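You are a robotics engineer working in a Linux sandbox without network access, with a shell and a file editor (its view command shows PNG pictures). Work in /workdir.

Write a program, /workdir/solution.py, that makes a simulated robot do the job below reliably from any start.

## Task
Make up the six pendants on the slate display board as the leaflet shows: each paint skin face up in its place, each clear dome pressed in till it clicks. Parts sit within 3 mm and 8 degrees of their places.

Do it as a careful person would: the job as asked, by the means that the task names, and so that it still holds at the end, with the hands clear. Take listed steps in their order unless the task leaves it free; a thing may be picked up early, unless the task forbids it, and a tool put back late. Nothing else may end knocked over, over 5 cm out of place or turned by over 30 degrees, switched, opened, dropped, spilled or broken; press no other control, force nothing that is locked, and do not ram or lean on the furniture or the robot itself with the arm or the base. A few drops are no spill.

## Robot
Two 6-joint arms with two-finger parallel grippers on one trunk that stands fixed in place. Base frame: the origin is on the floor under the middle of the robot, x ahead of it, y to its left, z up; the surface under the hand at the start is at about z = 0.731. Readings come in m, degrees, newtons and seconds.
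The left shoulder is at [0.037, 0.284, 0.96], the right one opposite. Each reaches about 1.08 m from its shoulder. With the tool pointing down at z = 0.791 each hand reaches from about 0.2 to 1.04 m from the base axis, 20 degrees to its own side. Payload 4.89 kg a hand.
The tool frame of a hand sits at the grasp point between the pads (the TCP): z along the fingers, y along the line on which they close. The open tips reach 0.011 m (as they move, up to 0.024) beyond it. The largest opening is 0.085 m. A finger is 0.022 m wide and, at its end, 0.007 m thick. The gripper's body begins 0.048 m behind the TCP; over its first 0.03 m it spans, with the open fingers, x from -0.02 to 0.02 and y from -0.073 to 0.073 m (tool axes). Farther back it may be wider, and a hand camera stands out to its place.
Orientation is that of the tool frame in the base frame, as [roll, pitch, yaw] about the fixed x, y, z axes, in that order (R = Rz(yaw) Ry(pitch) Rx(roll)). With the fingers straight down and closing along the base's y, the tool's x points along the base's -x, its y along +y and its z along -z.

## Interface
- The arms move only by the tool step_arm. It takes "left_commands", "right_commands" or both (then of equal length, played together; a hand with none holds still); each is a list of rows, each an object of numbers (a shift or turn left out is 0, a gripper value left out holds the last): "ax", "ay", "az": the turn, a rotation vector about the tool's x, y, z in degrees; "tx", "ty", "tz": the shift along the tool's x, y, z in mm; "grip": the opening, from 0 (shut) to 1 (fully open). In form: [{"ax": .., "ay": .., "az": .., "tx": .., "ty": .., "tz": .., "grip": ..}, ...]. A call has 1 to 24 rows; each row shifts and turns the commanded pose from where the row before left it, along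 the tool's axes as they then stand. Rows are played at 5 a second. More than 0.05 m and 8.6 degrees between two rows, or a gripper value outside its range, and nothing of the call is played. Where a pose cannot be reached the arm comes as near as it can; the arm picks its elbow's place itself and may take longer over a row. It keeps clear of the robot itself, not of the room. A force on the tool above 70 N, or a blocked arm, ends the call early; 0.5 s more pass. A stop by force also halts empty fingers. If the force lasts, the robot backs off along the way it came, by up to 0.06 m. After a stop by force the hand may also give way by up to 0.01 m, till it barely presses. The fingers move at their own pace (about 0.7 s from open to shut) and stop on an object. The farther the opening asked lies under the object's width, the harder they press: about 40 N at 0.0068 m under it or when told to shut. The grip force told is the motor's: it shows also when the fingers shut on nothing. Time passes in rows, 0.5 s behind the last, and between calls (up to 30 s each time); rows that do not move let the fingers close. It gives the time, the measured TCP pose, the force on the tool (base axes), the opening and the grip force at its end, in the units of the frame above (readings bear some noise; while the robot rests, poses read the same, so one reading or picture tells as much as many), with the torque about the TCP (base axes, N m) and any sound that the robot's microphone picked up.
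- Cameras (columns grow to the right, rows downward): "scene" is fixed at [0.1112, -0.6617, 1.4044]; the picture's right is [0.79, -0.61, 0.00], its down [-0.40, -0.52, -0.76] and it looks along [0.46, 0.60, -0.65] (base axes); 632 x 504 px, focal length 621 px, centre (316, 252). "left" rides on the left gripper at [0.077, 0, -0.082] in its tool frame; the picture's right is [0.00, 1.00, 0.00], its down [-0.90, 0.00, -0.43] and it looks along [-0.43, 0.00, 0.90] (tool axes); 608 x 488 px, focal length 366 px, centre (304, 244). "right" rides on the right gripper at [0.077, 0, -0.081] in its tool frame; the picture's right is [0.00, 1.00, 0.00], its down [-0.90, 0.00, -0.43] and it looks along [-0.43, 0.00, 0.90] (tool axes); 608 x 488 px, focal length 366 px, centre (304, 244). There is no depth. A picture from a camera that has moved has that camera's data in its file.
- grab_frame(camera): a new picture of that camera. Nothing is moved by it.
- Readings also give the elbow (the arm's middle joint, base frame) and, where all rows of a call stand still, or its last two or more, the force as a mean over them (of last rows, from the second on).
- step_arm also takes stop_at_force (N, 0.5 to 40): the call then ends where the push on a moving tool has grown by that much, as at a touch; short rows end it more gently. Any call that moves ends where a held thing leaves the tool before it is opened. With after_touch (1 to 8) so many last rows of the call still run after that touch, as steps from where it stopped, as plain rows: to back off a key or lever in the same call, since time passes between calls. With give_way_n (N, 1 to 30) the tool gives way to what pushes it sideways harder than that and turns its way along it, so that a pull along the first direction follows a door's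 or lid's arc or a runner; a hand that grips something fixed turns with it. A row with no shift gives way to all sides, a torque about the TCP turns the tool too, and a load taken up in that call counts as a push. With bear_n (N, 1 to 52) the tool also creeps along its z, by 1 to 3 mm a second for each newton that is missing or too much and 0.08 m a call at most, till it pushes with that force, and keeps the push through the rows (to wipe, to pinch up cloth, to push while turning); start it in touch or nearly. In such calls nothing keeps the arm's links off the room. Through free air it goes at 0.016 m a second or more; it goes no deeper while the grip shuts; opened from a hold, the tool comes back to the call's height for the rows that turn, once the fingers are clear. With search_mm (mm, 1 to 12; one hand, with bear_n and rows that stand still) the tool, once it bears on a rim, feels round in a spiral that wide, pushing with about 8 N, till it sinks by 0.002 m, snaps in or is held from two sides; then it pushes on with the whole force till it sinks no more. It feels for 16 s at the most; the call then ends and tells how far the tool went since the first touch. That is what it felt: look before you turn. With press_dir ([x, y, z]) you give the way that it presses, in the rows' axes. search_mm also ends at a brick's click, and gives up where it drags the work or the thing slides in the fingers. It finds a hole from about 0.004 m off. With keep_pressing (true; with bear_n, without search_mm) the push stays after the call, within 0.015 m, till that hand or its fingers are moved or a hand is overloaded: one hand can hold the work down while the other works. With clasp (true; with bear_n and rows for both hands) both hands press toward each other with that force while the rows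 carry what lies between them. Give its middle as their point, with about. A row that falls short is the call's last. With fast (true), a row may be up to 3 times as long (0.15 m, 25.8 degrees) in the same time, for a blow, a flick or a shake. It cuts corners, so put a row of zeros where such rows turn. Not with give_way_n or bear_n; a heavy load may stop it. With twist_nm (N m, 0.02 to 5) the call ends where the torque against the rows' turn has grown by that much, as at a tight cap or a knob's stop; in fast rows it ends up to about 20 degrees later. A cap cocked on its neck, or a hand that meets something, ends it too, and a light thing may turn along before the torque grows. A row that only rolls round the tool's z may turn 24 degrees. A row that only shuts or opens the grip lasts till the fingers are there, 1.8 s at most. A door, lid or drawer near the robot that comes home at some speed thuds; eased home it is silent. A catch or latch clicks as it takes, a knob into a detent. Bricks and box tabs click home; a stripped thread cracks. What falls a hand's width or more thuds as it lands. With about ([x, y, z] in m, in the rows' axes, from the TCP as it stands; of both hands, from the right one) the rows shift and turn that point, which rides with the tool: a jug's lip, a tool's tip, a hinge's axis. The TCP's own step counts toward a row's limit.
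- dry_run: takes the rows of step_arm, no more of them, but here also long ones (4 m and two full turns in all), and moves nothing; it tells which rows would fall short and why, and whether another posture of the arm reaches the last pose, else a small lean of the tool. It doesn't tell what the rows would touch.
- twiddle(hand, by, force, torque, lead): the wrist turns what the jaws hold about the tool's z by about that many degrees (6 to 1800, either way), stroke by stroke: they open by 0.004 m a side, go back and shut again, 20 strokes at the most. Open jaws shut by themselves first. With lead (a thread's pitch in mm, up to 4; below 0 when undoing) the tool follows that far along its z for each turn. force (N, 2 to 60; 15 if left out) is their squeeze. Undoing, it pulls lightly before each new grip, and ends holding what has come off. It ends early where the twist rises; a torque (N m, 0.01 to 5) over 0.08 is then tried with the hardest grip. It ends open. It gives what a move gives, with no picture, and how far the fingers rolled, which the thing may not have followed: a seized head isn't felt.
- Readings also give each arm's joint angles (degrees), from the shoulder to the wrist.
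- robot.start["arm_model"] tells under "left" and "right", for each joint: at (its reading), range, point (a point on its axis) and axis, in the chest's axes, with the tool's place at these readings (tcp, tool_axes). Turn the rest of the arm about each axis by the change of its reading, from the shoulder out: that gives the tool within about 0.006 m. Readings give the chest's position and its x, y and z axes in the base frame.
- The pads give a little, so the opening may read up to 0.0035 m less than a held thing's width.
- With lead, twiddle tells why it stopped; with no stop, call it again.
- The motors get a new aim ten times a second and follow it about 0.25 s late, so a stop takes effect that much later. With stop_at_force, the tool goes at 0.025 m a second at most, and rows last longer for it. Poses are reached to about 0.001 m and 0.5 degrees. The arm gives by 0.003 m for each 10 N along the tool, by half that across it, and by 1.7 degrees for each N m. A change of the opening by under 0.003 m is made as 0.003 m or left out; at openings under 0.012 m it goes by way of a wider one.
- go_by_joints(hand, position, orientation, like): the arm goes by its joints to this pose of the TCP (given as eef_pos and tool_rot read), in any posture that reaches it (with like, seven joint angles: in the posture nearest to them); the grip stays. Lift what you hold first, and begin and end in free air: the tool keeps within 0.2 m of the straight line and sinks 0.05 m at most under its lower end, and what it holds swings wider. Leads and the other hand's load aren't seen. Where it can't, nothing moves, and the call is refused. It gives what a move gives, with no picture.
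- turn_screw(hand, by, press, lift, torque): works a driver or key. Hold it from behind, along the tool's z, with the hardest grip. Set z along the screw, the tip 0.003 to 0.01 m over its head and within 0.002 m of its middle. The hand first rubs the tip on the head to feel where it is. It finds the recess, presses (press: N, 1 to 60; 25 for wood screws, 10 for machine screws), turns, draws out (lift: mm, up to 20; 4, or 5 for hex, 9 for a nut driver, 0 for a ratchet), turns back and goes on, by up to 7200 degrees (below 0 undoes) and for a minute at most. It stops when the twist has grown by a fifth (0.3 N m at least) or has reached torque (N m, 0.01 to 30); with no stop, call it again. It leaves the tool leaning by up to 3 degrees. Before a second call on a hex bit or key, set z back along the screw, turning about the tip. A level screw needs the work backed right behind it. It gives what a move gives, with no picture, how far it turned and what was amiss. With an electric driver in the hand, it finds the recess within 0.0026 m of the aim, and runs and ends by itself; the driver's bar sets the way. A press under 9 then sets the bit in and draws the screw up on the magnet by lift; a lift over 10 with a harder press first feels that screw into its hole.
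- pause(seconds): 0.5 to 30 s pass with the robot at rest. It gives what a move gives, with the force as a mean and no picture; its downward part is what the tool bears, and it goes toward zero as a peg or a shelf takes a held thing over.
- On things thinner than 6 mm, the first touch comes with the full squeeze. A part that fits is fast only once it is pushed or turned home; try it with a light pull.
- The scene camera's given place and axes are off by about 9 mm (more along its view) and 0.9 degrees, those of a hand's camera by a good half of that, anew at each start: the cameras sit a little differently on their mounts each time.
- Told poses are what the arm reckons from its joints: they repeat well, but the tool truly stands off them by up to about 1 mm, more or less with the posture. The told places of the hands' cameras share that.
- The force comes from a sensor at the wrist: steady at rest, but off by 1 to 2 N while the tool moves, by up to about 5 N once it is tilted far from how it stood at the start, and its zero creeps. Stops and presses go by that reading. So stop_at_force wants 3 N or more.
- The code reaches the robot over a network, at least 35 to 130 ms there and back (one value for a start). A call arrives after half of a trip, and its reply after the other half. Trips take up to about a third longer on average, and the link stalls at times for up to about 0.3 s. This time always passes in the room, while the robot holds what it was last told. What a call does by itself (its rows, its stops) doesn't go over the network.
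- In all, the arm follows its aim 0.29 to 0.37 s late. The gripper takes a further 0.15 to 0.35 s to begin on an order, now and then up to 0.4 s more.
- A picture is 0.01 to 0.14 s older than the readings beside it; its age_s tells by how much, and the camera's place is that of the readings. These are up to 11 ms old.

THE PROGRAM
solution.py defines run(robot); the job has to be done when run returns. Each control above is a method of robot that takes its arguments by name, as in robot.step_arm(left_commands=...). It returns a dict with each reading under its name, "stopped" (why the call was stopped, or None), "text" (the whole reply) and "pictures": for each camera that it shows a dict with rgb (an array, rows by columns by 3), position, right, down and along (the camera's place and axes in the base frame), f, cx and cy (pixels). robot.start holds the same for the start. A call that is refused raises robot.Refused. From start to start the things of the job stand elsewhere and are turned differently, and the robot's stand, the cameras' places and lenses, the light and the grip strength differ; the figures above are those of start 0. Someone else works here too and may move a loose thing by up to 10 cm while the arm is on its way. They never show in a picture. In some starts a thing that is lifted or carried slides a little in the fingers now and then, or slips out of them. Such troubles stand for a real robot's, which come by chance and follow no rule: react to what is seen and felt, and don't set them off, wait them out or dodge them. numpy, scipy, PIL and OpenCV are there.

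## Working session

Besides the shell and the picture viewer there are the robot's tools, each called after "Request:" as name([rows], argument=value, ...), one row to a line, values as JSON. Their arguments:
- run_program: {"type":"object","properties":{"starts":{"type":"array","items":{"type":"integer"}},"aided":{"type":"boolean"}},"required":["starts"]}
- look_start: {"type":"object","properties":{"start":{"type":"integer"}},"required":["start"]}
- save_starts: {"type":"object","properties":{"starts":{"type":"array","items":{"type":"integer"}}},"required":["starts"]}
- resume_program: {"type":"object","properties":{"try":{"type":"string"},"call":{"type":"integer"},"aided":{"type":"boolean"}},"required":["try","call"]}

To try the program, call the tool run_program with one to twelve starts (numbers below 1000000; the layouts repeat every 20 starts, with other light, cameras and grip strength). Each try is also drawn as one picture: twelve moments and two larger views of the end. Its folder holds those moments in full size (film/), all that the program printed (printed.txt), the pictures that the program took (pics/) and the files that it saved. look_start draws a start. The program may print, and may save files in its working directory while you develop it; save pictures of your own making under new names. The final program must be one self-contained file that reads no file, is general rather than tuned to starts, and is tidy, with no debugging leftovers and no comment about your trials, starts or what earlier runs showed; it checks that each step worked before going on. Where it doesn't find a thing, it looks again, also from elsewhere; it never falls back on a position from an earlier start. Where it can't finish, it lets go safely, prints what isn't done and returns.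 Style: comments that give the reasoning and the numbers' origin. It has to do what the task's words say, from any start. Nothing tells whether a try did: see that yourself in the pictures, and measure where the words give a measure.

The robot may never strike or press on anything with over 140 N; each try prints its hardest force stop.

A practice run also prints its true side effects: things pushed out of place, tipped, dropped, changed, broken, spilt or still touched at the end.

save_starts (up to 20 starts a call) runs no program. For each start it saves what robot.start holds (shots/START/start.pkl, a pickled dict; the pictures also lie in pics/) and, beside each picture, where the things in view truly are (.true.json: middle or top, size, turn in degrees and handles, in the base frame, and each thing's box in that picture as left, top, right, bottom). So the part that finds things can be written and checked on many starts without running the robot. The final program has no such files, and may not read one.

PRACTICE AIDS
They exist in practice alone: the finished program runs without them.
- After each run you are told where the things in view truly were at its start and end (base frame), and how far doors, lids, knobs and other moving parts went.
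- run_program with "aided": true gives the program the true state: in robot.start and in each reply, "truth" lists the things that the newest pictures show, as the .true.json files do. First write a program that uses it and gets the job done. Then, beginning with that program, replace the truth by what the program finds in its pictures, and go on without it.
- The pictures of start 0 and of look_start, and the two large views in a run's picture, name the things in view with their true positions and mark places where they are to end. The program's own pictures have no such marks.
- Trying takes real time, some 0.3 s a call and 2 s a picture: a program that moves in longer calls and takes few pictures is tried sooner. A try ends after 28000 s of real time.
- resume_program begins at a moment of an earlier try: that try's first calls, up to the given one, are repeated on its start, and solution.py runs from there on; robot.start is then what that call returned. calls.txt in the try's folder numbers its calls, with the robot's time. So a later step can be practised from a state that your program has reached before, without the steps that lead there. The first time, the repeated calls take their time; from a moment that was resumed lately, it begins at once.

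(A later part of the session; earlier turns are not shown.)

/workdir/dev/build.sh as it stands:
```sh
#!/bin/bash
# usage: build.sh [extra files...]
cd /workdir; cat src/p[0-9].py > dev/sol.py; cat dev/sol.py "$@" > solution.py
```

```bash
cd /workdir; tail -c +29001 src/p5.py; cat src/dbg.py; cat src/x_drop.py
```

```text
import pickle,time,sys,traceback
LOG=open('log.txt','w');SH=[];ST={'t':0,'t0':time.time()}
def log(*a): print('%6.1f'%ST['t'],*a,file=LOG,flush=True)
np.set_printoptions(precision=2,suppress=True,linewidth=220)
def P(w): return '(%.1f %.1f %.1f y%.1f t%.1f)'%(*w[:3,3],yaw_of(w),tilt_of(w))
def pic(self):
    r=self.robot.grab_frame(camera=self.name);p=r["pictures"][self.name];ST['truth']=r.get('truth') or []
    d=dict(p,hand=self.name,tcp=(self.pose[:3,3]/1000,self.pose[:3,:3]),width=self.opening/1000,cal=offset(np.eye(4),self.mount_error),calibrated=self.calibrated,truth=r.get('truth'),z=self.table.z,
           things=[(t.shape.name,t.pose.copy(),t.colour,t.seated) for t in self.table.things],held=self.held and (self.held.shape.name,self.in_hand.copy()),
           frame=(self.table.frame,self.table.low,self.table.high,self.table.leaflets))
    d['why']='/'.join(f.name for f in traceback.extract_stack()[-7:-1] if f.name not in('w','attempt','work','look_at','look_from','<genexpr>'))
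    with open('shots.pkl','ab') as f: pickle.dump(d,f)
    SH.append(0);v=View(p,self);v.idx=len(SH)-1
    return v
Arm.picture=pic
def near(w,name):
    o=[]
    for t in ST.get('truth',[]):
        if 'centre' in t and name in t['name']:
            c=np.array(t['centre'])*1000
            if name=='bezel': c=c-apply(flat(0,0,0,t['yaw']),(0,4.8,0))
            if norm(c[:2]-w[:2,3])<20: o.append('TRUE d(%.1f %.1f) foot%.0f y%d t%d'%(*(w[:2,3]-c[:2]),t['foot_top_z'][0]*1000,t['yaw'],t['tilt']))
    return ' '.join(o)
def wrap(cls,name,post):
    f=getattr(cls,name)
    def w(*a,**k):
        r=f(*a,**k);m=post(r,*a,**k)
        if m: log(name,m)
        return r
    setattr(cls,name,w)
_fit=fit;FITS=[]
def fit(*a,**k):
    r=_fit(*a,**k);FITS.append(r);del FITS[:-40];return r
def rd(r,s,rep):
    ST['t']=rep['time'];ST['F']=rep[s.name+'_ft_force']
    st=rep.get('stopped')
    if rep.get('heard') or (st and 'as was asked' not in st): return '%s %s F%s'%(rep.get('heard'),st,ST['F'])
wrap(Arm,'read',rd)
wrap(Arm,'calibrate',lambda r,s,t:'%s %s on %s %s %s'%(s.name,offset(np.eye(4),s.mount_error),t.shape.name,P(t.pose),near(t.pose,t.shape.name)))
wrap(Arm,'lower',lambda r,s,*a:'touch %s tips %.1f'%(r,apply(s.pose,(0,0,tip_of(s.opening)))[2]-s.table.z)+(' foot %.1f'%((s.pose@s.in_hand)[2,3]-s.table.z) if s.held else ''))
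wrap(Job,'survey',lambda r,s:'z %.1f '%s.table.z+' '.join('%s(%d,%d)'%(t.colour or t.shape.name,*t.pose[:2,3]) for t in s.table.things))
wrap(Job,'find',lambda r,s,seat:'=== %s try %d #%d %s'%(seat.name,seat.tries,len(SH),P(r.pose)))
wrap(Job,'examine',lambda r,s,t:'#%d %s level %s %s'%(len(SH)-1,P(t.part.pose),t.part.level,near(t.part.pose,t.part.shape.name)))
_pick=Job.pick
def pick(s,t,*a):
    log('pick',t.arm.name,'cost %.1f open %.0f tool'%(t.cost,t.opening),P(t.part.pose@t.grasp),'->',P(t.place@t.grasp))
    FITS.clear()
    try: return _pick(s,t,*a)
    finally: log('picked #%d'%(len(SH)-1),' '.join('%s %.2f'%(P(f[0]),f[1]) for f in FITS),FITS and near(FITS[-1][0],t.part.shape.name))
Job.pick=pick
_ch=Job.check_hold
def ch(s,*a):
    b=s.arm.in_hand.copy();FITS.clear();r=_ch(s,*a);h=s.arm.in_hand
    log('hold #%d w%.1f'%(r.idx,s.arm.opening),'at',h[:3,3],'d',h[:3,3]-b[:3,3],'rot',b[:3,:3]@offset(b,h)[3:],'sc %.2f %.2f'%(FITS[0][1],max(f[1] for f in FITS)));return r
Job.check_hold=ch
wrap(Job,'locate_holder',lambda r,s,seat,v:'#%d %s %.2f %s'%(v[0].idx,P(FITS[-1][0]),FITS[-1][1],near(FITS[-1][0],seat.holder.shape.name)))
wrap(Job,'sits',lambda r,s,seat,p:'%s #%d %s %.2f %s'%(r,len(SH)-1,offset(seat.pose,p.pose),0,near(p.pose,p.shape.name)))
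wrap(Job,'press',lambda r,s,seat:str(r))
wrap(Job,'gather',lambda r,s,seat:'GATHERED')
wrap(Job,'lay_down',lambda r,s,p:'LAID '+P(p))
_print=print
def print(*a,**k):
    if 'file' not in k:
        log('PRINT #%d'%len(SH),*a)
        if a[0]=='Trouble:': return
    _print(*a,**k)
def run(robot):
    try: Job(robot).work()
    except BaseException: log(traceback.format_exc());raise
    finally: log('END real %.0f cpu %.0f pics %d'%(time.time()-ST['t0'],time.process_time(),len(SH)))

import random
_init=Job.__init__
def init(self,robot):
    _init(self,robot);step=robot.step_arm;rnd=random.Random(int(1e5*robot.start['left_eef_pos'][0])+int(robot.start['pictures']['left']['rgb'].sum()));left={}
    class R:
        def __getattr__(s,n): return getattr(robot,n)
        def step_arm(s,**k):
            arm=self.arm;key=arm.name+'_commands'
            if arm.held and list(k)==[key] and len(k[key])>2:
                p=arm.aim;rows=k[key]
                for i,r in enumerate(rows):
                    p=nudged(p,np.array([r[a] for a in('tx','ty','tz','ax','ay','az')]))
                    d=np.hypot(r['tx'],r['ty']);over=self.board.part.beside(p[None,:3,3])[0]<10
                    if d>8 and rnd.random()<(DROP if over else DROP/4) and left.get(id(arm.held),0)<1:
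                        left[id(arm.held)]=left.get(id(arm.held),0)+1
                        rows=rows[:i+3];rows[i]['grip']=(arm.held.shape.width+7)/85
                        log('INJECT',arm.held.shape.name)
                        rep=step(**{key:rows+[{'tx':0}]*2});rep['stopped']='injected';return rep
            return step(**k)
    self.arm.robot=self.arm.other.robot=R()
Job.__init__=init
DROP=0.12
```

```bash
cd /workdir; dev/build.sh src/dbg.py; wc -l solution.py; ls runs | tail -8; du -sh runs; df -h /workdir | tail -1; cat dev/off.py; cat dev/sm.py
```

```text
1697 solution.py
016_start103
016_start118
017_start108
017_start109
017_start114
017_start116
017_start117
017_start119
8.0G	runs
/dev/vda        252G  9.6G   72G  12% /
import pickle,sys,time
from sol import *
from mont import mont
np.set_printoptions(precision=2,suppress=True,linewidth=170)
cv2.setNumThreads(1)
class FA:
    def __init__(s,cal=np.zeros(6),c=False): s.mount_error=pose(cal[:3],cal[3:]);s.calibrated=c
def mk(s,a):
    a.pose=pose(s['tcp'][0]*1000);a.pose[:3,:3]=s['tcp'][1];a.opening=s['width']*1000
    return View(s,a)
def draw(v,items,sc=1,box=None,mask=True,gain=1.3):
    im=np.clip(v.rgb*gain,0,255).astype(np.uint8)
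    if mask: im[cv2.morphologyEx(v.clear,cv2.MORPH_GRADIENT,np.ones((2,2),np.uint8))>0]=(0,120,255)
    im=cv2.resize(im,None,fx=sc,fy=sc,interpolation=cv2.INTER_CUBIC)
    for e,w,*lab in items:
        t=Trace(v,e,w)
        if not t.usable: continue
        uv=v.project(apply(w,t.points))
        for u,k in zip(uv,t.weights): cv2.circle(im,tuple(np.round((u+.5)*sc-.5).astype(int)),1 if sc>1 else 0,(255,0,0) if k<.4 else (255,255,0),-1)
        if lab: cv2.putText(im,lab[0],tuple((uv.mean(0)*sc+[-20,-18]).astype(int)),0,.4,(255,80,255),1)
    if box:
        c=(v.project(apply(items[0][1],[[0,0,5]]))[0]*sc).astype(int);im=np.pad(im,((box,box),(box,box),(0,0)))[max(0,c[1]):c[1]+2*box,max(0,c[0]):c[0]+2*box]
    return im
def load(run):
    S=[]
    with open('/workdir/runs/%s/shots.pkl'%run,'rb') as f:
        while True:
            try: S.append(pickle.load(f))
            except Exception: return S
SHAPES={s.name:s for s in (BOARD,STRIP,BEZEL,SKIN,DOME,REST,MAT)}
def state(s):
    v=mk(s,FA(s['cal'],s['calibrated']));t=Table();t.z=s['z'];t.frame,t.low,t.high,t.leaflets=s['frame'];t.surveyed=True
    for n,w,c,se in s['things']:
        th=Thing(SHAPES[n],w,c);th.seated=se;t.things.append(th)
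    return v,t
KEY={'strip':'display strip','bezel':'bezel','skin':'skin disc','dome':'dome','board':'display board'}
def trues(s,name):
    o=[]
    for t in s['truth'] or []:
        if 'centre' in t and KEY[name] in t['name']:
            c=np.array(t['centre'])*1000.
            if name=='bezel': c=c-apply(flat(0,0,0,t['yaw']),(0,4.8,0))
            o.append(dict(t,c=c,pose=flat(c[0],c[1],t['foot_top_z'][0]*1000,t['yaw'])))
    return o
def runs(*pre):
    import glob
    return [d.split('/')[-1] for p in pre for d in sorted(glob.glob('/workdir/runs/%s*'%p))]
import sys,glob,re
for d in sorted(sum([glob.glob('/workdir/runs/%s*'%a) for a in sys.argv[1:]],[])):
    out=[];seat=''
    for l in open(d+'/log.txt'):
        if '===' in l: seat=re.sub(r' of the| pendant','',l.split('=== ')[1].split(' try')[0])
        if 'Trouble:' in l:
            m=(seat,l.split('Trouble: ')[1].strip()[:42]);n=l.split('#')[1].split()[0]
            if out and out[-1][0]==m: out[-1][2]+=1
            else: out.append([m,n,1])
        if 'END' in l or 'Error' in l: end=l.strip()
    print(d.split('/')[-1],end)
    last=None
    for m,n,c in out:
        print(('\n' if last else '')+'   %s:'%m[0] if m[0]!=last else '',"#%s %s%s;"%(n,m[1].replace('the ','').replace('part ',''),' x%d'%c if c>1 else ''),end='');last=m[0] or ' '
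    if out: print()
```

Request:
run_program(starts=[200,201,202,204,205,206,207,210,211,212,213,215], aided=true)

```text
start 200: the program ran to its end; ended at 1397 s after 731 calls; force stops 0; side effects: none; picture: runs/018_start200/film.png
truly, at the start (base frame, m): slate display board middle [0.547, 0.093, 0.743], turned 170.0 degrees; display strip middle [0.352, 0.114, 0.741], turned -104.0 degrees; display strip middle [0.578, 0.477, 0.741], turned -60.0 degrees; pendant bezel middle [0.455, 0.362, 0.74], turned 140.0 degrees; red paint skin disc middle [0.626, -0.104, 0.755], turned -90.0 degrees; pendant bezel middle [0.318, 0.487, 0.74], turned -79.0 degrees; yellow paint skin disc middle [0.627, -0.228, 0.755], turned -90.0 degrees; pendant bezel middle [0.353, 0.299, 0.74], turned -165.0 degrees; green paint skin disc middle [0.564, -0.104, 0.755], turned -90.0 degrees; pendant bezel middle [0.559, 0.329, 0.74], turned -169.0 degrees; blue paint skin disc middle [0.565, -0.228, 0.755], turned -90.0 degrees; pendant bezel middle [0.761, 0.391, 0.74], turned -27.0 degrees; purple paint skin disc middle [0.564, -0.166, 0.755], turned -90.0 degrees; pendant bezel middle [0.455, 0.446, 0.74], turned -44.0 degrees; pink paint skin disc middle [0.626, -0.166, 0.755], turned -90.0 degrees; clear dome middle [0.335, -0.175, 0.742], turned 94.0 degrees
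truly, at the end (base frame, m): slate display board middle [0.498, 0.055, 0.743], turned 170.0 degrees; display strip middle [0.506, 0.093, 0.754], turned -10.0 degrees; display strip middle [0.492, 0.015, 0.754], turned -10.0 degrees; pendant bezel middle [0.563, 0.084, 0.763], turned -9.0 degrees; red paint skin disc middle [0.448, 0.099, 0.762], turned -10.0 degrees; pendant bezel middle [0.435, 0.026, 0.763], turned -9.0 degrees; yellow paint skin disc middle [0.504, 0.089, 0.762], turned -8.0 degrees; pendant bezel middle [0.449, 0.104, 0.763], turned -10.0 degrees; green paint skin disc middle [0.562, 0.079, 0.762], turned -10.0 degrees; pendant bezel middle [0.505, 0.094, 0.763], turned -9.0 degrees; blue paint skin disc middle [0.433, 0.02, 0.762], turned -10.0 degrees; pendant bezel middle [0.492, 0.016, 0.763], turned -9.0 degrees; purple paint skin disc middle [0.49, 0.011, 0.762], turned -11.0 degrees; pendant bezel middle [0.549, 0.006, 0.763], turned -9.0 degrees; pink paint skin disc middle [0.548, 0.001, 0.762], turned -9.0 degrees; clear dome middle [0.434, 0.021, 0.772], turned 85.0 degrees
All six pendants are made up.

start 201: the program ran to its end; ended at 1179 s after 668 calls; force stops 0; side effects: none; picture: runs/018_start201/film.png
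truly, at the start (base frame, m): slate display board middle [0.558, 0.23, 0.737], turned 98.0 degrees; display strip middle [0.352, 0.212, 0.735], turned -93.0 degrees; display strip middle [0.586, 0.473, 0.735], turned -87.0 degrees; pendant bezel middle [0.323, 0.381, 0.734], turned -43.0 degrees; red paint skin disc middle [0.623, 0.021, 0.749], turned -95.0 degrees; pendant bezel middle [0.498, 0.414, 0.734], turned 76.0 degrees; yellow paint skin disc middle [0.613, -0.103, 0.749], turned -95.0 degrees; pendant bezel middle [0.405, 0.365, 0.734], turned 58.0 degrees; green paint skin disc middle [0.561, 0.026, 0.749], turned -95.0 degrees; pendant bezel middle [0.502, 0.589, 0.734], turned 90.0 degrees; blue paint skin disc middle [0.552, -0.098, 0.749], turned -95.0 degrees; pendant bezel middle [0.352, 0.492, 0.734], turned -45.0 degrees; purple paint skin disc middle [0.556, -0.036, 0.749], turned -95.0 degrees; pendant bezel middle [0.715, 0.427, 0.734], turned 14.0 degrees; pink paint skin disc middle [0.618, -0.041, 0.749], turned -95.0 degrees; clear dome middle [0.417, 0.189, 0.736], turned -108.0 degrees
truly, at the end (base frame, m): slate display board middle [0.537, 0.19, 0.737], turned 99.0 degrees; display strip middle [0.577, 0.195, 0.748], turned -81.0 degrees; display strip middle [0.498, 0.183, 0.748], turned -81.0 degrees; pendant bezel middle [0.49, 0.24, 0.757], turned -81.0 degrees; red paint skin disc middle [0.564, 0.251, 0.756], turned -78.0 degrees; pendant bezel middle [0.568, 0.252, 0.757], turned -82.0 degrees; yellow paint skin disc middle [0.574, 0.194, 0.756], turned -84.0 degrees; pendant bezel middle [0.578, 0.195, 0.757], turned -81.0 degrees; green paint skin disc middle [0.582, 0.137, 0.756], turned -84.0 degrees; pendant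 bezel middle [0.508, 0.126, 0.757], turned -80.0 degrees; blue paint skin disc middle [0.486, 0.239, 0.756], turned -84.0 degrees; pendant bezel middle [0.499, 0.183, 0.757], turned -80.0 degrees; purple paint skin disc middle [0.493, 0.182, 0.756], turned -81.0 degrees; pendant bezel middle [0.587, 0.138, 0.757], turned -81.0 degrees; pink paint skin disc middle [0.502, 0.125, 0.756], turned -84.0 degrees; clear dome middle [0.564, 0.251, 0.766], turned -99.0 degrees
All six pendants are made up.

start 202: the program ran to its end; ended at 1240 s after 682 calls; force stops 0; side effects: none; picture: runs/018_start202/film.png
truly, at the start (base frame, m): slate display board middle [0.765, 0.171, 0.739], turned 103.0 degrees; display strip middle [0.604, 0.177, 0.737], turned 84.0 degrees; display strip middle [0.803, 0.557, 0.737], turned -90.0 degrees; pendant bezel middle [0.522, 0.33, 0.736], turned -10.0 degrees; red paint skin disc middle [0.804, -0.06, 0.751], turned -89.0 degrees; pendant bezel middle [0.646, 0.568, 0.736], turned -45.0 degrees; yellow paint skin disc middle [0.807, -0.184, 0.751], turned -89.0 degrees; pendant bezel middle [0.852, 0.377, 0.736], turned 123.0 degrees; green paint skin disc middle [0.742, -0.061, 0.751], turned -89.0 degrees; pendant bezel middle [0.709, 0.482, 0.736], turned -155.0 degrees; blue paint skin disc middle [0.745, -0.185, 0.751], turned -89.0 degrees; pendant bezel middle [0.757, 0.344, 0.736], turned -170.0 degrees; purple paint skin disc middle [0.744, -0.123, 0.751], turned -89.0 degrees; pendant bezel middle [0.57, 0.485, 0.736], turned -44.0 degrees; pink paint skin disc middle [0.806, -0.122, 0.751], turned -89.0 degrees; clear dome middle [0.639, -0.134, 0.743], turned -35.0 degrees
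truly, at the end (base frame, m): slate display board middle [0.765, 0.171, 0.739], turned 103.0 degrees; display strip middle [0.805, 0.18, 0.75], turned -77.0 degrees; display strip middle [0.727, 0.162, 0.75], turned -77.0 degrees; pendant bezel middle [0.82, 0.123, 0.759], turned -77.0 degrees; red paint skin disc middle [0.788, 0.235, 0.758], turned -73.0 degrees; pendant bezel middle [0.741, 0.105, 0.759], turned -77.0 degrees; yellow paint skin disc middle [0.801, 0.179, 0.758], turned -76.0 degrees; pendant bezel middle [0.806, 0.18, 0.759], turned -77.0 degrees; green paint skin disc middle [0.815, 0.122, 0.758], turned -75.0 degrees; pendant bezel middle [0.715, 0.218, 0.759], turned -74.0 degrees; blue paint skin disc middle [0.71, 0.216, 0.758], turned -75.0 degrees; pendant bezel middle [0.793, 0.236, 0.759], turned -77.0 degrees; purple paint skin disc middle [0.723, 0.16, 0.758], turned -70.0 degrees; pendant bezel middle [0.728, 0.161, 0.759], turned -78.0 degrees; pink paint skin disc middle [0.736, 0.104, 0.758], turned -79.0 degrees; clear dome middle [0.801, 0.179, 0.768], turned -22.0 degrees
All six pendants are made up.

start 204: the program ran to its end; ended at 1193 s after 643 calls; force stops 0; side effects: none; picture: runs/018_start204/film.png
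truly, at the start (base frame, m): slate display board middle [0.559, 0.261, 0.743], turned 13.0 degrees; display strip middle [0.376, 0.442, 0.741], turned -78.0 degrees; display strip middle [0.562, 0.545, 0.741], turned -69.0 degrees; pendant bezel middle [0.482, 0.467, 0.74], turned -43.0 degrees; red paint skin disc middle [0.628, 0.115, 0.755], turned -81.0 degrees; pendant bezel middle [0.513, 0.391, 0.74], turned 87.0 degrees; yellow paint skin disc middle [0.647, -0.007, 0.755], turned -81.0 degrees; pendant bezel middle [0.315, 0.609, 0.74], turned 158.0 degrees; green paint skin disc middle [0.567, 0.106, 0.755], turned -81.0 degrees; pendant bezel middle [0.443, 0.575, 0.74], turned -134.0 degrees; blue paint skin disc middle [0.586, -0.017, 0.755], turned -81.0 degrees; pendant bezel middle [0.325, 0.754, 0.74], turned -50.0 degrees; purple paint skin disc middle [0.576, 0.045, 0.755], turned -81.0 degrees; pendant bezel middle [0.277, 0.45, 0.74], turned -94.0 degrees; pink paint skin disc middle [0.638, 0.054, 0.755], turned -81.0 degrees; clear dome middle [0.668, -0.115, 0.742], turned -62.0 degrees
truly, at the end (base frame, m): slate display board middle [0.559, 0.261, 0.743], turned 13.0 degrees; display strip middle [0.569, 0.221, 0.754], turned -167.0 degrees; display strip middle [0.551, 0.301, 0.754], turned -167.0 degrees; pendant bezel middle [0.57, 0.221, 0.763], turned -168.0 degrees; red paint skin disc middle [0.625, 0.238, 0.762], turned -170.0 degrees; pendant bezel middle [0.626, 0.233, 0.763], turned -167.0 degrees; yellow paint skin disc middle [0.568, 0.226, 0.762], turned -165.0 degrees; pendant bezel middle [0.552, 0.3, 0.763], turned -168.0 degrees; green paint skin disc middle [0.511, 0.214, 0.762], turned -167.0 degrees; pendant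 bezel middle [0.608, 0.312, 0.763], turned -168.0 degrees; blue paint skin disc middle [0.608, 0.317, 0.762], turned -165.0 degrees; pendant bezel middle [0.496, 0.287, 0.763], turned -167.0 degrees; purple paint skin disc middle [0.55, 0.305, 0.762], turned -166.0 degrees; pendant bezel middle [0.513, 0.208, 0.763], turned -169.0 degrees; pink paint skin disc middle [0.494, 0.292, 0.762], turned -170.0 degrees; clear dome middle [0.607, 0.317, 0.772], turned -50.0 degrees
All six pendants are made up.

start 205: the program ran to its end; ended at 2835 s after 1569 calls; force stops 0; side effects: none; picture: runs/018_start205/film.png
truly, at the start (base frame, m): slate display board middle [0.567, -0.031, 0.75], turned -123.0 degrees; display strip middle [0.394, 0.009, 0.748], turned -99.0 degrees; display strip middle [0.679, 0.208, 0.748], turned 92.0 degrees; pendant bezel middle [0.634, 0.359, 0.747], turned 1.0 degrees; red paint skin disc middle [0.591, -0.223, 0.762], turned -99.0 degrees; yellow paint skin disc middle [0.571, -0.345, 0.762], turned -99.0 degrees; pendant bezel middle [0.308, -0.061, 0.747], turned -7.0 degrees; green paint skin disc middle [0.529, -0.213, 0.762], turned -99.0 degrees; blue paint skin disc middle [0.51, -0.335, 0.762], turned -99.0 degrees; purple paint skin disc middle [0.52, -0.274, 0.762], turned -99.0 degrees; pendant bezel middle [0.508, 0.306, 0.747], turned 82.0 degrees; pink paint skin disc middle [0.581, -0.284, 0.762], turned -99.0 degrees; clear dome middle [0.359, -0.246, 0.755], turned 83.0 degrees; clear dome middle [0.308, -0.162, 0.749], turned 83.0 degrees; clear dome middle [0.303, -0.413, 0.749], turned -17.0 degrees; clear dome middle [0.291, -0.252, 0.749], turned 162.0 degrees
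truly, at the end (base frame, m): slate display board middle [0.568, -0.031, 0.75], turned -123.0 degrees; display strip middle [0.703, -0.474, 0.748], turned -120.0 degrees; display strip middle [0.535, -0.01, 0.761], turned -123.0 degrees; pendant bezel middle [0.488, 0.086, 0.747], turned -123.0 degrees; red paint skin disc middle [0.631, -0.001, 0.759], turned -126.0 degrees; pendant bezel middle [0.572, -0.098, 0.76], turned -126.0 degrees; yellow paint skin disc middle [0.571, -0.345, 0.762], turned -99.0 degrees; pendant bezel middle [0.634, -0.004, 0.76], turned -126.0 degrees; green paint skin disc middle [0.569, -0.095, 0.759], turned -124.0 degrees; pendant bezel middle [0.536, -0.01, 0.77], turned -123.0 degrees; blue paint skin disc middle [0.563, 0.042, 0.769], turned -127.0 degrees; pendant bezel middle [0.505, -0.058, 0.77], turned -123.0 degrees; purple paint skin disc middle [0.532, -0.007, 0.769], turned -119.0 degrees; pendant bezel middle [0.567, 0.039, 0.77], turned -123.0 degrees; pink paint skin disc middle [0.5, -0.055, 0.769], turned -120.0 degrees; clear dome middle [0.532, -0.007, 0.779], turned 82.0 degrees
Not done: bezel of the yellow pendant, red skin, yellow skin, green skin, dome of the red pendant, dome of the yellow pendant, dome of the green pendant

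start 206: the program ran to its end; ended at 2000 s after 1103 calls; force stops 0; side effects: none; picture: runs/018_start206/film.png
truly, at the start (base frame, m): slate display board middle [0.801, 0.242, 0.735], turned -104.0 degrees; display strip middle [0.596, 0.213, 0.733], turned -103.0 degrees; display strip middle [0.879, 0.576, 0.733], turned 27.0 degrees; pendant bezel middle [0.673, 0.485, 0.732], turned 51.0 degrees; red paint skin disc middle [0.864, 0.01, 0.747], turned -87.0 degrees; pendant bezel middle [0.552, 0.508, 0.732], turned -56.0 degrees; yellow paint skin disc middle [0.87, -0.114, 0.747], turned -87.0 degrees; pendant bezel middle [0.624, 0.404, 0.732], turned 176.0 degrees; green paint skin disc middle [0.802, 0.006, 0.747], turned -87.0 degrees; pendant bezel middle [0.528, 0.403, 0.732], turned -2.0 degrees; blue paint skin disc middle [0.808, -0.118, 0.747], turned -87.0 degrees; pendant bezel middle [0.63, 0.619, 0.732], turned 57.0 degrees; purple paint skin disc middle [0.805, -0.056, 0.747], turned -87.0 degrees; pendant bezel middle [0.827, 0.433, 0.732], turned 84.0 degrees; clear dome middle [0.723, 0.033, 0.738], turned 56.0 degrees; clear dome middle [0.694, -0.219, 0.733], turned -137.0 degrees
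truly, at the end (base frame, m): slate display board middle [0.801, 0.242, 0.735], turned -104.0 degrees; display strip middle [0.763, 0.252, 0.746], turned -104.0 degrees; display strip middle [0.84, 0.233, 0.746], turned -104.0 degrees; pendant bezel middle [0.828, 0.176, 0.755], turned -104.0 degrees; red paint skin disc middle [0.852, 0.289, 0.754], turned -102.0 degrees; pendant bezel middle [0.763, 0.251, 0.755], turned -105.0 degrees; yellow paint skin disc middle [0.837, 0.233, 0.754], turned -104.0 degrees; pendant bezel middle [0.842, 0.232, 0.755], turned -104.0 degrees; green paint skin disc middle [0.822, 0.177, 0.754], turned -105.0 degrees; pendant bezel middle [0.778, 0.307, 0.755], turned -101.0 degrees; blue paint skin disc middle [0.773, 0.309, 0.754], turned -101.0 degrees; pendant bezel middle [0.75, 0.196, 0.755], turned -106.0 degrees; purple paint skin disc middle [0.758, 0.252, 0.754], turned -102.0 degrees; pendant bezel middle [0.856, 0.288, 0.755], turned -105.0 degrees; pink paint skin disc middle [0.745, 0.196, 0.754], turned -106.0 degrees; clear dome middle [0.837, 0.233, 0.764], turned 72.0 degrees
Not done: dome of the purple pendant

start 207: the program ran to its end; ended at 1120 s after 649 calls; force stops 0; side effects: none; picture: runs/018_start207/film.png
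truly, at the start (base frame, m): slate display board middle [0.654, 0.168, 0.751], turned -81.0 degrees; display strip middle [0.46, 0.184, 0.749], turned 91.0 degrees; display strip middle [0.515, 0.558, 0.749], turned -83.0 degrees; pendant bezel middle [0.714, 0.363, 0.748], turned -35.0 degrees; red paint skin disc middle [0.748, -0.005, 0.763], turned -92.0 degrees; pendant bezel middle [0.764, 0.505, 0.748], turned 174.0 degrees; yellow paint skin disc middle [0.744, -0.129, 0.763], turned -92.0 degrees; pendant bezel middle [0.613, 0.37, 0.748], turned -139.0 degrees; green paint skin disc middle [0.686, -0.003, 0.763], turned -92.0 degrees; pendant bezel middle [0.391, 0.341, 0.748], turned 36.0 degrees; blue paint skin disc middle [0.682, -0.127, 0.763], turned -92.0 degrees; pendant bezel middle [0.457, 0.425, 0.748], turned 135.0 degrees; purple paint skin disc middle [0.684, -0.065, 0.763], turned -92.0 degrees; pendant bezel middle [0.534, 0.355, 0.748], turned -91.0 degrees; pink paint skin disc middle [0.746, -0.067, 0.763], turned -92.0 degrees; clear dome middle [0.916, -0.134, 0.749], turned 159.0 degrees
truly, at the end (base frame, m): slate display board middle [0.654, 0.168, 0.751], turned -81.0 degrees; display strip middle [0.694, 0.174, 0.762], turned -81.0 degrees; display strip middle [0.615, 0.162, 0.762], turned -81.0 degrees; pendant bezel middle [0.686, 0.232, 0.771], turned -80.0 degrees; red paint skin disc middle [0.681, 0.231, 0.77], turned -79.0 degrees; pendant bezel middle [0.626, 0.105, 0.771], turned -81.0 degrees; yellow paint skin disc middle [0.692, 0.173, 0.77], turned -82.0 degrees; pendant bezel middle [0.696, 0.174, 0.771], turned -81.0 degrees; green paint skin disc middle [0.7, 0.115, 0.77], turned -76.0 degrees; pendant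 bezel middle [0.608, 0.219, 0.771], turned -81.0 degrees; blue paint skin disc middle [0.603, 0.218, 0.77], turned -83.0 degrees; pendant bezel middle [0.617, 0.162, 0.771], turned -82.0 degrees; purple paint skin disc middle [0.612, 0.161, 0.77], turned -82.0 degrees; pendant bezel middle [0.705, 0.116, 0.771], turned -79.0 degrees; pink paint skin disc middle [0.62, 0.104, 0.77], turned -78.0 degrees; clear dome middle [0.603, 0.219, 0.78], turned -110.0 degrees
All six pendants are made up.

start 210: the program ran to its end; ended at 1147 s after 666 calls; force stops 0; side effects: none; picture: runs/018_start210/film.png
truly, at the start (base frame, m): slate display board middle [0.529, 0.124, 0.74], turned 5.0 degrees; display strip middle [0.348, 0.097, 0.738], turned 77.0 degrees; display strip middle [0.574, 0.558, 0.738], turned -121.0 degrees; pendant bezel middle [0.293, 0.335, 0.736], turned 128.0 degrees; red paint skin disc middle [0.578, -0.033, 0.752], turned -88.0 degrees; pendant bezel middle [0.445, 0.436, 0.736], turned 95.0 degrees; yellow paint skin disc middle [0.583, -0.157, 0.752], turned -88.0 degrees; pendant bezel middle [0.348, 0.482, 0.736], turned 126.0 degrees; green paint skin disc middle [0.516, -0.036, 0.752], turned -88.0 degrees; pendant bezel middle [0.437, 0.252, 0.736], turned -80.0 degrees; blue paint skin disc middle [0.521, -0.16, 0.752], turned -88.0 degrees; pendant bezel middle [0.388, 0.566, 0.736], turned -61.0 degrees; purple paint skin disc middle [0.518, -0.098, 0.752], turned -88.0 degrees; pendant bezel middle [0.524, 0.272, 0.736], turned 64.0 degrees; pink paint skin disc middle [0.58, -0.095, 0.752], turned -88.0 degrees; clear dome middle [0.393, -0.274, 0.738], turned 127.0 degrees
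truly, at the end (base frame, m): slate display board middle [0.586, 0.118, 0.74], turned 5.0 degrees; display strip middle [0.59, 0.077, 0.751], turned -175.0 degrees; display strip middle [0.583, 0.158, 0.751], turned -175.0 degrees; pendant bezel middle [0.533, 0.071, 0.759], turned -175.0 degrees; red paint skin disc middle [0.649, 0.086, 0.759], turned -175.0 degrees; pendant bezel middle [0.641, 0.162, 0.759], turned -175.0 degrees; yellow paint skin disc middle [0.589, 0.081, 0.759], turned -175.0 degrees; pendant bezel middle [0.584, 0.157, 0.759], turned -176.0 degrees; green paint skin disc middle [0.532, 0.076, 0.759], turned -175.0 degrees; pendant bezel middle [0.59, 0.076, 0.759], turned -173.0 degrees; blue paint skin disc middle [0.641, 0.167, 0.759], turned -175.0 degrees; pendant bezel middle [0.525, 0.152, 0.759], turned -175.0 degrees; purple paint skin disc middle [0.584, 0.162, 0.759], turned -175.0 degrees; pendant bezel middle [0.649, 0.081, 0.759], turned -175.0 degrees; pink paint skin disc middle [0.524, 0.157, 0.759], turned 171.0 degrees; clear dome middle [0.524, 0.157, 0.768], turned 133.0 degrees
All six pendants are made up.

start 211: the program ran to its end; ended at 1328 s after 730 calls; force stops 0; side effects: none; picture: runs/018_start211/film.png
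truly, at the start (base frame, m): slate display board middle [0.51, 0.23, 0.738], turned 12.0 degrees; display strip middle [0.319, 0.121, 0.736], turned -102.0 degrees; display strip middle [0.761, 0.462, 0.736], turned -4.0 degrees; pendant bezel middle [0.306, 0.431, 0.735], turned -33.0 degrees; red paint skin disc middle [0.604, -0.051, 0.75], turned -87.0 degrees; pendant bezel middle [0.551, 0.42, 0.735], turned 34.0 degrees; yellow paint skin disc middle [0.611, -0.175, 0.75], turned -87.0 degrees; pendant bezel middle [0.337, 0.305, 0.735], turned 61.0 degrees; green paint skin disc middle [0.543, -0.054, 0.75], turned -87.0 degrees; pendant bezel middle [0.431, 0.468, 0.735], turned 38.0 degrees; blue paint skin disc middle [0.549, -0.178, 0.75], turned -87.0 degrees; pendant bezel middle [0.429, 0.375, 0.735], turned 163.0 degrees; purple paint skin disc middle [0.546, -0.116, 0.75], turned -87.0 degrees; pendant bezel middle [0.346, 0.526, 0.735], turned -146.0 degrees; pink paint skin disc middle [0.608, -0.113, 0.75], turned -87.0 degrees; clear dome middle [0.258, -0.075, 0.737], turned -135.0 degrees
truly, at the end (base frame, m): slate display board middle [0.51, 0.23, 0.738], turned 12.0 degrees; display strip middle [0.519, 0.191, 0.749], turned -168.0 degrees; display strip middle [0.502, 0.269, 0.749], turned -168.0 degrees; pendant bezel middle [0.503, 0.269, 0.758], turned -170.0 degrees; red paint skin disc middle [0.575, 0.207, 0.757], turned -168.0 degrees; pendant bezel middle [0.576, 0.202, 0.758], turned -169.0 degrees; yellow paint skin disc middle [0.518, 0.196, 0.757], turned -171.0 degrees; pendant bezel middle [0.463, 0.179, 0.758], turned -168.0 degrees; green paint skin disc middle [0.462, 0.184, 0.757], turned 175.0 degrees; pendant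 bezel middle [0.56, 0.281, 0.758], turned -170.0 degrees; blue paint skin disc middle [0.559, 0.285, 0.757], turned -176.0 degrees; pendant bezel middle [0.519, 0.19, 0.758], turned -170.0 degrees; purple paint skin disc middle [0.503, 0.273, 0.757], turned 177.0 degrees; pendant bezel middle [0.446, 0.257, 0.758], turned -168.0 degrees; pink paint skin disc middle [0.446, 0.262, 0.757], turned -172.0 degrees; clear dome middle [0.559, 0.286, 0.767], turned -121.0 degrees
All six pendants are made up.

start 212: the program ran to its end; ended at 1919 s after 904 calls; force stops 0; side effects: none; picture: runs/018_start212/film.png
truly, at the start (base frame, m): slate display board middle [0.679, 0.181, 0.754], turned -89.0 degrees; display strip middle [0.494, 0.096, 0.752], turned -43.0 degrees; display strip middle [0.603, 0.54, 0.752], turned -175.0 degrees; pendant bezel middle [0.355, 0.48, 0.751], turned -22.0 degrees; red paint skin disc middle [0.769, 0.026, 0.766], turned -74.0 degrees; yellow paint skin disc middle [0.802, -0.094, 0.766], turned -74.0 degrees; pendant bezel middle [0.415, 0.391, 0.751], turned 1.0 degrees; green paint skin disc middle [0.709, 0.009, 0.766], turned -74.0 degrees; pendant bezel middle [0.443, 0.569, 0.751], turned -32.0 degrees; blue paint skin disc middle [0.743, -0.111, 0.766], turned -74.0 degrees; pendant bezel middle [0.668, 0.439, 0.751], turned -19.0 degrees; purple paint skin disc middle [0.726, -0.051, 0.766], turned -74.0 degrees; pendant bezel middle [0.485, 0.324, 0.751], turned 42.0 degrees; pink paint skin disc middle [0.786, -0.034, 0.766], turned -74.0 degrees; clear dome middle [0.712, -0.204, 0.752], turned -142.0 degrees; clear dome middle [0.914, -0.119, 0.752], turned 76.0 degrees
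truly, at the end (base frame, m): slate display board middle [0.679, 0.181, 0.754], turned -89.0 degrees; display strip middle [0.72, 0.181, 0.765], turned -89.0 degrees; display strip middle [0.64, 0.181, 0.765], turned -90.0 degrees; pendant bezel middle [0.64, 0.239, 0.774], turned -89.0 degrees; red paint skin disc middle [0.716, 0.239, 0.773], turned -87.0 degrees; pendant bezel middle [0.64, 0.181, 0.774], turned -88.0 degrees; yellow paint skin disc middle [0.716, 0.181, 0.773], turned -92.0 degrees; pendant bezel middle [0.722, 0.123, 0.774], turned -89.0 degrees; green paint skin disc middle [0.717, 0.124, 0.773], turned -94.0 degrees; pendant bezel middle [0.532, 0.411, 0.762], turned -69.0 degrees; blue paint skin disc middle [0.636, 0.239, 0.773], turned -94.0 degrees; pendant bezel middle [0.721, 0.239, 0.774], turned -89.0 degrees; purple paint skin disc middle [0.635, 0.18, 0.773], turned -87.0 degrees; pendant bezel middle [0.72, 0.181, 0.774], turned -90.0 degrees; pink paint skin disc middle [0.786, -0.034, 0.766], turned -74.0 degrees; clear dome middle [0.635, 0.239, 0.783], turned -141.0 degrees
Not done: bezel of the pink pendant, pink skin, dome of the pink pendant

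start 213: the program ran to its end; ended at 1270 s after 695 calls; force stops 0; side effects: none; picture: runs/018_start213/film.png
truly, at the start (base frame, m): slate display board middle [0.59, 0.206, 0.738], turned 78.0 degrees; display strip middle [0.448, 0.218, 0.736], turned -100.0 degrees; display strip middle [0.769, 0.562, 0.736], turned 77.0 degrees; pendant bezel middle [0.524, 0.658, 0.734], turned -146.0 degrees; red paint skin disc middle [0.665, -0.054, 0.75], turned -100.0 degrees; pendant bezel middle [0.581, 0.363, 0.734], turned -20.0 degrees; yellow paint skin disc middle [0.642, -0.176, 0.75], turned -100.0 degrees; pendant bezel middle [0.449, 0.404, 0.734], turned -167.0 degrees; green paint skin disc middle [0.604, -0.043, 0.75], turned -100.0 degrees; pendant bezel middle [0.671, 0.615, 0.734], turned 133.0 degrees; blue paint skin disc middle [0.581, -0.165, 0.75], turned -100.0 degrees; pendant bezel middle [0.761, 0.346, 0.734], turned -142.0 degrees; purple paint skin disc middle [0.592, -0.104, 0.75], turned -100.0 degrees; pendant bezel middle [0.493, 0.514, 0.734], turned -103.0 degrees; pink paint skin disc middle [0.653, -0.115, 0.75], turned -100.0 degrees; clear dome middle [0.324, 0.06, 0.736], turned -128.0 degrees
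truly, at the end (base frame, m): slate display board middle [0.59, 0.206, 0.738], turned 78.0 degrees; display strip middle [0.63, 0.198, 0.749], turned -102.0 degrees; display strip middle [0.552, 0.215, 0.749], turned -102.0 degrees; pendant bezel middle [0.541, 0.158, 0.757], turned -101.0 degrees; red paint skin disc middle [0.638, 0.256, 0.757], turned -99.0 degrees; pendant bezel middle [0.643, 0.255, 0.757], turned -103.0 degrees; yellow paint skin disc middle [0.627, 0.198, 0.757], turned -103.0 degrees; pendant bezel middle [0.62, 0.141, 0.757], turned -102.0 degrees; green paint skin disc middle [0.615, 0.143, 0.757], turned -100.0 degrees; pendant bezel middle [0.553, 0.215, 0.757], turned -104.0 degrees; blue paint skin disc middle [0.56, 0.272, 0.757], turned -99.0 degrees; pendant bezel middle [0.632, 0.198, 0.757], turned -101.0 degrees; purple paint skin disc middle [0.548, 0.216, 0.757], turned -109.0 degrees; pendant bezel middle [0.565, 0.271, 0.757], turned -102.0 degrees; pink paint skin disc middle [0.537, 0.159, 0.757], turned -100.0 degrees; clear dome middle [0.548, 0.216, 0.766], turned -139.0 degrees
All six pendants are made up.

start 215: the program ran to its end; ended at 1097 s after 631 calls; force stops 0; side effects: none; picture: runs/018_start215/film.png
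truly, at the start (base frame, m): slate display board middle [0.788, 0.165, 0.735], turned -95.0 degrees; display strip middle [0.629, 0.139, 0.733], turned -81.0 degrees; display strip middle [0.911, 0.408, 0.733], turned -104.0 degrees; pendant bezel middle [0.602, 0.281, 0.732], turned -110.0 degrees; red paint skin disc middle [0.857, -0.048, 0.747], turned -65.0 degrees; pendant bezel middle [0.716, 0.473, 0.732], turned 93.0 degrees; yellow paint skin disc middle [0.911, -0.16, 0.747], turned -65.0 degrees; pendant bezel middle [0.698, 0.556, 0.732], turned 51.0 degrees; green paint skin disc middle [0.801, -0.074, 0.747], turned -65.0 degrees; pendant bezel middle [0.792, 0.539, 0.732], turned -174.0 degrees; blue paint skin disc middle [0.855, -0.186, 0.747], turned -65.0 degrees; pendant bezel middle [0.689, 0.37, 0.732], turned -148.0 degrees; purple paint skin disc middle [0.828, -0.13, 0.747], turned -65.0 degrees; pendant bezel middle [0.792, 0.349, 0.732], turned 20.0 degrees; pink paint skin disc middle [0.884, -0.104, 0.747], turned -65.0 degrees; clear dome middle [0.546, -0.254, 0.734], turned -105.0 degrees
truly, at the end (base frame, m): slate display board middle [0.788, 0.165, 0.735], turned -95.0 degrees; display strip middle [0.828, 0.16, 0.746], turned -95.0 degrees; display strip middle [0.748, 0.167, 0.746], turned -95.0 degrees; pendant bezel middle [0.825, 0.103, 0.755], turned -96.0 degrees; red paint skin disc middle [0.829, 0.218, 0.754], turned -97.0 degrees; pendant bezel middle [0.755, 0.225, 0.755], turned -96.0 degrees; yellow paint skin disc middle [0.823, 0.161, 0.754], turned -93.0 degrees; pendant bezel middle [0.749, 0.167, 0.755], turned -95.0 degrees; green paint skin disc middle [0.82, 0.104, 0.754], turned -96.0 degrees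; pendant bezel middle [0.745, 0.109, 0.755], turned -95.0 degrees; blue paint skin disc middle [0.751, 0.226, 0.754], turned -94.0 degrees; pendant bezel middle [0.834, 0.218, 0.755], turned -93.0 degrees; purple paint skin disc middle [0.744, 0.167, 0.754], turned -95.0 degrees; pendant bezel middle [0.829, 0.16, 0.755], turned -94.0 degrees; pink paint skin disc middle [0.74, 0.11, 0.754], turned -99.0 degrees; clear dome middle [0.74, 0.11, 0.764], turned -111.0 degrees
All six pendants are made up.
```

```bash
cd /workdir/dev; python sm.py 018; cat lg.sh; cat vc.py; cat v.py
```

```text
018_start200 1396.9 END real 1705 cpu 253 pics 202
   : #15 board is not felt where it is seen;
018_start201 1178.9 END real 1487 cpu 146 pics 167
   : #22 views of board do not agree;
   dome yellow: #142 fingers did not close on part;
018_start202 1240.4 END real 1574 cpu 188 pics 167
018_start204 1193.1 END real 1471 cpu 140 pics 157
   lower strip: #33 is not under fingers; #36 is no longer where it was seen;
018_start205 2835.2 END real 2720 cpu 430 pics 417
   upper strip: #26 is not under fingers;
   lower strip: #36 is no longer where it was seen;
   bezel red: #55 strip is not where it was x6; #96 has slipped out;
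   bezel yellow: #108 strip is not where it was x10;
   bezel green: #178 strip is not where it was x6;
   bezel pink: #240 has slipped out;
   red skin: #252 bezel is not where it was x3; #266 has slipped out; #273 bezel is not where it was; #284 does not sit in its seat; #290 neither hand can get at part x5;
   green skin: #319 bezel is not where it was x4; #351 does not sit in its seat; #357 neither hand can get at part x5;
018_start206 2000.2 END real 2194 cpu 281 pics 282
   : #15 strip is not felt where it is seen;
   : #23 views of strip do not agree x3;
   upper strip: #57 neither hand can get at part x6; #70 is no longer where it was seen;
   lower strip: #79 neither hand can get at part x2; #84 fingers met something on way down;
   bezel red: #98 does not sit in its seat; #102 neither hand can get at part;
   dome purple: #218 hand cannot stand upright there; #221 is no longer where it was seen; #226 something lies on seat x8;
018_start207 1120.0 END real 1440 cpu 137 pics 157
   bezel green: #54 is not under fingers; #57 is no longer where it was seen;
018_start210 1147.2 END real 1474 cpu 143 pics 167
   : #15 views of board do not agree;
   pink skin: #127 has slipped out;
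   dome yellow: #138 has slipped out x2;
018_start211 1328.3 END real 1626 cpu 154 pics 169
   bezel red: #41 has slipped out;
   bezel yellow: #55 does not sit in its seat;
018_start212 1919.2 END real 2300 cpu 504 pics 290
   bezel green: #55 has slipped out;
   bezel purple: #78 has slipped out; #81 is no longer where it was seen; #163 no such was found x2;
018_start213 1269.4 END real 1623 cpu 150 pics 162
   bezel red: #40 is not under fingers; #43 is no longer where it was seen;
018_start215 1096.6 END real 1358 cpu 139 pics 159
   bezel blue: #61 is not under fingers; #64 is no longer where it was seen;
#!/bin/bash
# lg.sh run from to  (picture numbers)
awk -v a=$2 -v b=$3 '{if (match($0,/#[0-9]+/)) n=substr($0,RSTART+1,RLENGTH-1)+0; if (n>=a && n<=b) print}' /workdir/runs/$1/log.txt | cut -c1-${4:-165}
from off import *
# usage: vc.py out cols half scale run:idx,... : crops round the aim point (13 deg above the middle), no overlay but loose things
ims=[];h=int(sys.argv[3]);sc=float(sys.argv[4])
for a in sys.argv[5:]:
    r,ii=a.split(':');S=load(runs(r[:3]+'_start'+r[3:])[0])
    for i in ii.split(','):
        s=S[int(i)];v,t=state(s);cy=160 if 'look' in s['why'] or 'sweep' in s['why'] else 290
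        im=draw(v,[(th.shape.edges,th.pose) for th in t.things if not th.seated and th.shape.round],sc,gain=1.25,mask=False)
        im=np.ascontiguousarray(im[int(max(0,cy-h)*sc):int((cy+h)*sc),int((304-h)*sc):int((304+h)*sc)][::-1,::-1])
        cv2.putText(im,'%s #%s'%(r[3:],i),(5,18),0,.55,(255,255,255),2);ims.append(im)
    del S
mont(ims,int(sys.argv[2]),'/workdir/pics/%s.png'%sys.argv[1],1)
from off import *
# usage: v.py out cols scale run:idx,idx ...
ims=[]
for a in sys.argv[4:]:
    r,ii=a.split(':');S=load(r)
    for i in ii.split(','):
        s=S[int(i)];v,t=state(s)
        im=np.ascontiguousarray(draw(v,[(th.shape.edges,th.pose) for th in t.things],1,gain=1.2)[::-1,::-1])
        cv2.putText(im,'%s #%s %s'%(r,i,s['why'][-30:]),(5,20),0,.6,(255,255,255),2);ims.append(im)
mont(ims,int(sys.argv[2]),'/workdir/pics/%s.png'%sys.argv[1],float(sys.argv[3]))
```

```bash
cd /workdir/dev; ./lg.sh 018_start205 0 60 190
```

```text
  90.2 lower touch True tips 14.8
  91.9 calibrate right [ 4.   -3.69 -2.19  0.44  0.25 -0.12] on board (568.6 -31.4 741.8 y57.3 t0.3) TRUE d(1.6 -0.4) foot741 y-123 t0
 134.6 lower touch True tips 17.9
 136.1 calibrate left [ 4.14  3.73  6.03  0.41  0.1  -0.2 ] on board (567.7 -31.5 741.6 y57.4 t0.1) TRUE d(0.7 -0.5) foot741 y-123 t0
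 168.1 survey z 741.8 board(568,-31) strip(394,8) mat(405,-265) strip(678,207) skin rest(552,-278) blue(511,-337) bezel(308,-66) purple(520,-275) bezel(511,303) bezel(371,154) bezel(422,314)
 168.1 find === upper strip try 1 #23 (394.3 8.5 741.5 y-98.8 t0.1)
 174.9 examine #24 (394.0 9.5 741.5 y-98.9 t0.1) level True TRUE d(-0.0 0.5) foot741 y-99 t0
 174.9 pick left cost 0.4 open 72 tool (394.0 9.5 767.2 y-98.9 t0.1) -> (601.8 -53.1 780.6 y-122.6 t0.0)
 183.3 picked #25 (394.9 11.5 741.4 y-98.5 t0.3) 0.18 
 183.3 PRINT #26 Trouble: the part is not under the fingers
 185.0 find === upper strip try 2 #26 (394.0 9.5 741.5 y-98.9 t0.1)
 189.3 examine #27 (407.3 -4.8 741.7 y-98.8 t0.1) level True 
 189.3 pick left cost 20.4 open 65 tool (407.3 -4.9 767.5 y-98.8 t0.1) -> (601.8 -53.1 780.6 y-122.6 t0.0)
 202.2 lower touch False tips 8.7
 206.6 picked #29 (407.4 -4.9 741.7 y-98.8 t0.1) 0.64 (407.9 -4.8 741.7 y-98.9 t0.1) 0.63 
 210.3 hold #30 w58.0 at [ 0.32  0.27 26.53] d [ 0.1  -0.14  0.12] rot [0.14 0.11 0.21] sc 0.62 0.62
 210.3 locate_holder #30 (568.3 -31.4 741.8 y-122.6 t0.1) 0.94 TRUE d(1.3 -0.4) foot741 y-123 t0
 219.7 lower touch True tips 23.6 foot 16.3
 230.1 lower touch True tips 23.4 foot 16.1
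 237.6 locate_holder #31 (567.9 -31.5 741.8 y-122.6 t0.1) 0.84 TRUE d(0.9 -0.5) foot741 y-123 t0
 237.6 sits True #32 [-1.34  0.33  1.57  0.04 -1.92  0.21] 0.00 
 237.6 find === lower strip try 1 #33 (398.4 -62.1 741.6 y-98.8 t0.2)
 248.3 PRINT #36 Trouble: the part is no longer where it was seen
 248.3 find === lower strip try 2 #36 (571.4 -100.3 758.1 y-122.2 t1.9)
 256.0 examine #37 (571.2 -100.9 758.3 y-122.4 t2.2) level False TRUE d(0.2 0.1) foot754 y-123 t2
 270.3 examine #39 (572.3 -101.1 758.6 y-122.5 t2.3) level False TRUE d(1.3 -0.1) foot754 y-123 t2
 270.3 pick right cost -4.6 open 71 tool (545.9 -142.5 780.2 y-122.5 t2.3) -> (679.2 -516.5 761.4 y-120.0 t0.0)
 281.5 lower touch False tips 21.7
 285.6 picked #41 (572.3 -100.6 758.6 y-122.5 t2.4) 0.91 (571.9 -100.7 758.6 y-122.0 t2.4) 0.89 TRUE d(0.9 0.3) foot754 y-122 t2
 290.7 hold #42 w58.0 at [50.27 -0.21 19.68] d [-0.08 -0.06  0.24] rot [ 0.12 -0.07 -0.01] sc 0.89 0.89
 295.4 lower touch True tips 0.5 foot 0.5
 298.8 lay_down LAID (704.2 -473.2 741.8 y-120.0 t0.0)
 298.8 find === lower strip try 3 #43 (678.3 207.9 741.5 y92.1 t0.3)
 306.9 examine #44 (680.8 208.5 741.9 y92.1 t0.6) level True TRUE d(1.8 0.5) foot741 y92 t0
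 306.9 pick right cost 4.8 open 72 tool (680.6 208.6 767.6 y-87.9 t0.6) -> (534.2 -9.9 780.6 y57.4 t0.0)
 320.4 lower touch False tips 9.9
 324.6 picked #46 (680.3 208.6 742.0 y92.1 t0.3) 0.92 (680.3 208.8 742.0 y92.2 t0.2) 0.90 TRUE d(1.3 0.8) foot741 y92 t0
 330.3 hold #47 w58.0 at [ 0.4   0.34 25.3 ] d [ 0.09  0.35 -0.19] rot [ 0.13 -0.06  0.02] sc 0.90 0.90
 330.3 locate_holder #47 (568.5 -31.1 741.9 y-122.7 t0.4) 0.87 TRUE d(1.5 -0.1) foot741 y-123 t0
 337.4 lower touch True tips 23.6 foot 17.6
 342.6 lower touch True tips 19.1 foot 13.1
 350.0 locate_holder #48 (568.9 -30.6 742.1 y-122.7 t0.5) 0.81 TRUE d(1.9 0.4) foot741 y-123 t0
 350.0 sits True #49 [ 0.31  0.32  0.37  0.09  0.51 -0.23] 0.00 TRUE d(1.4 0.6) foot754 y-123 t0
 350.0 find === bezel of the red pendant try 1 #50 (371.2 154.6 743.0 y135.0 t0.1)
 355.4 examine #51 (372.2 156.7 741.8 y137.2 t0.0) level True TRUE d(0.9 0.2) foot741 y137 t0
 355.4 pick right cost 1.1 open 54 tool (372.2 156.7 769.7 y62.2 t0.0) -> (630.3 -1.0 792.7 y162.3 t0.0)
 366.6 lower touch False tips 7.7
 370.9 picked #53 (371.9 156.2 741.8 y137.3 t0.4) 0.77 (371.3 156.8 741.8 y137.6 t0.3) 0.66 TRUE d(1.1 0.3) foot741 y137 t0
 375.6 hold #54 w39.6 at [-0.18 -0.09 27.63] d [-0.03 -0.02 -0.17] rot [0.27 0.12 0.3 ] sc 0.71 0.71
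 375.6 locate_holder #54 (603.9 -54.2 754.8 y-122.7 t0.2) 0.36 
 375.6 PRINT #55 Trouble: the strip is not where it was
 379.0 hold #55 w39.6 at [-0.2  -0.43 28.05] d [-0.02 -0.34  0.42] rot [-0.08 -0.1   0.17] sc 0.73 0.73
 383.5 lower touch True tips 5.7 foot 0.0
 386.9 lay_down LAID (658.1 92.4 741.8 y-123.0 t0.0)
 389.3 find === bezel of the red pendant try 2 #57 (658.1 92.4 741.8 y-123.0 t0.0)
 401.4 examine #58 (658.0 92.7 741.8 y-122.5 t0.0) level True TRUE d(1.0 0.1) foot741 y-122 t0
 401.4 pick right cost 2.7 open 54 tool (658.0 92.7 769.7 y12.5 t0.0) -> (630.3 -1.0 792.7 y12.3 t0.0)
 412.8 lower touch False tips 7.8
 417.2 picked #60 (657.6 92.2 741.8 y-122.4 t0.4) 0.74 (657.3 92.8 741.8 y-122.2 t0.4) 0.70 TRUE d(0.4 0.2) foot741 y-122 t0
```

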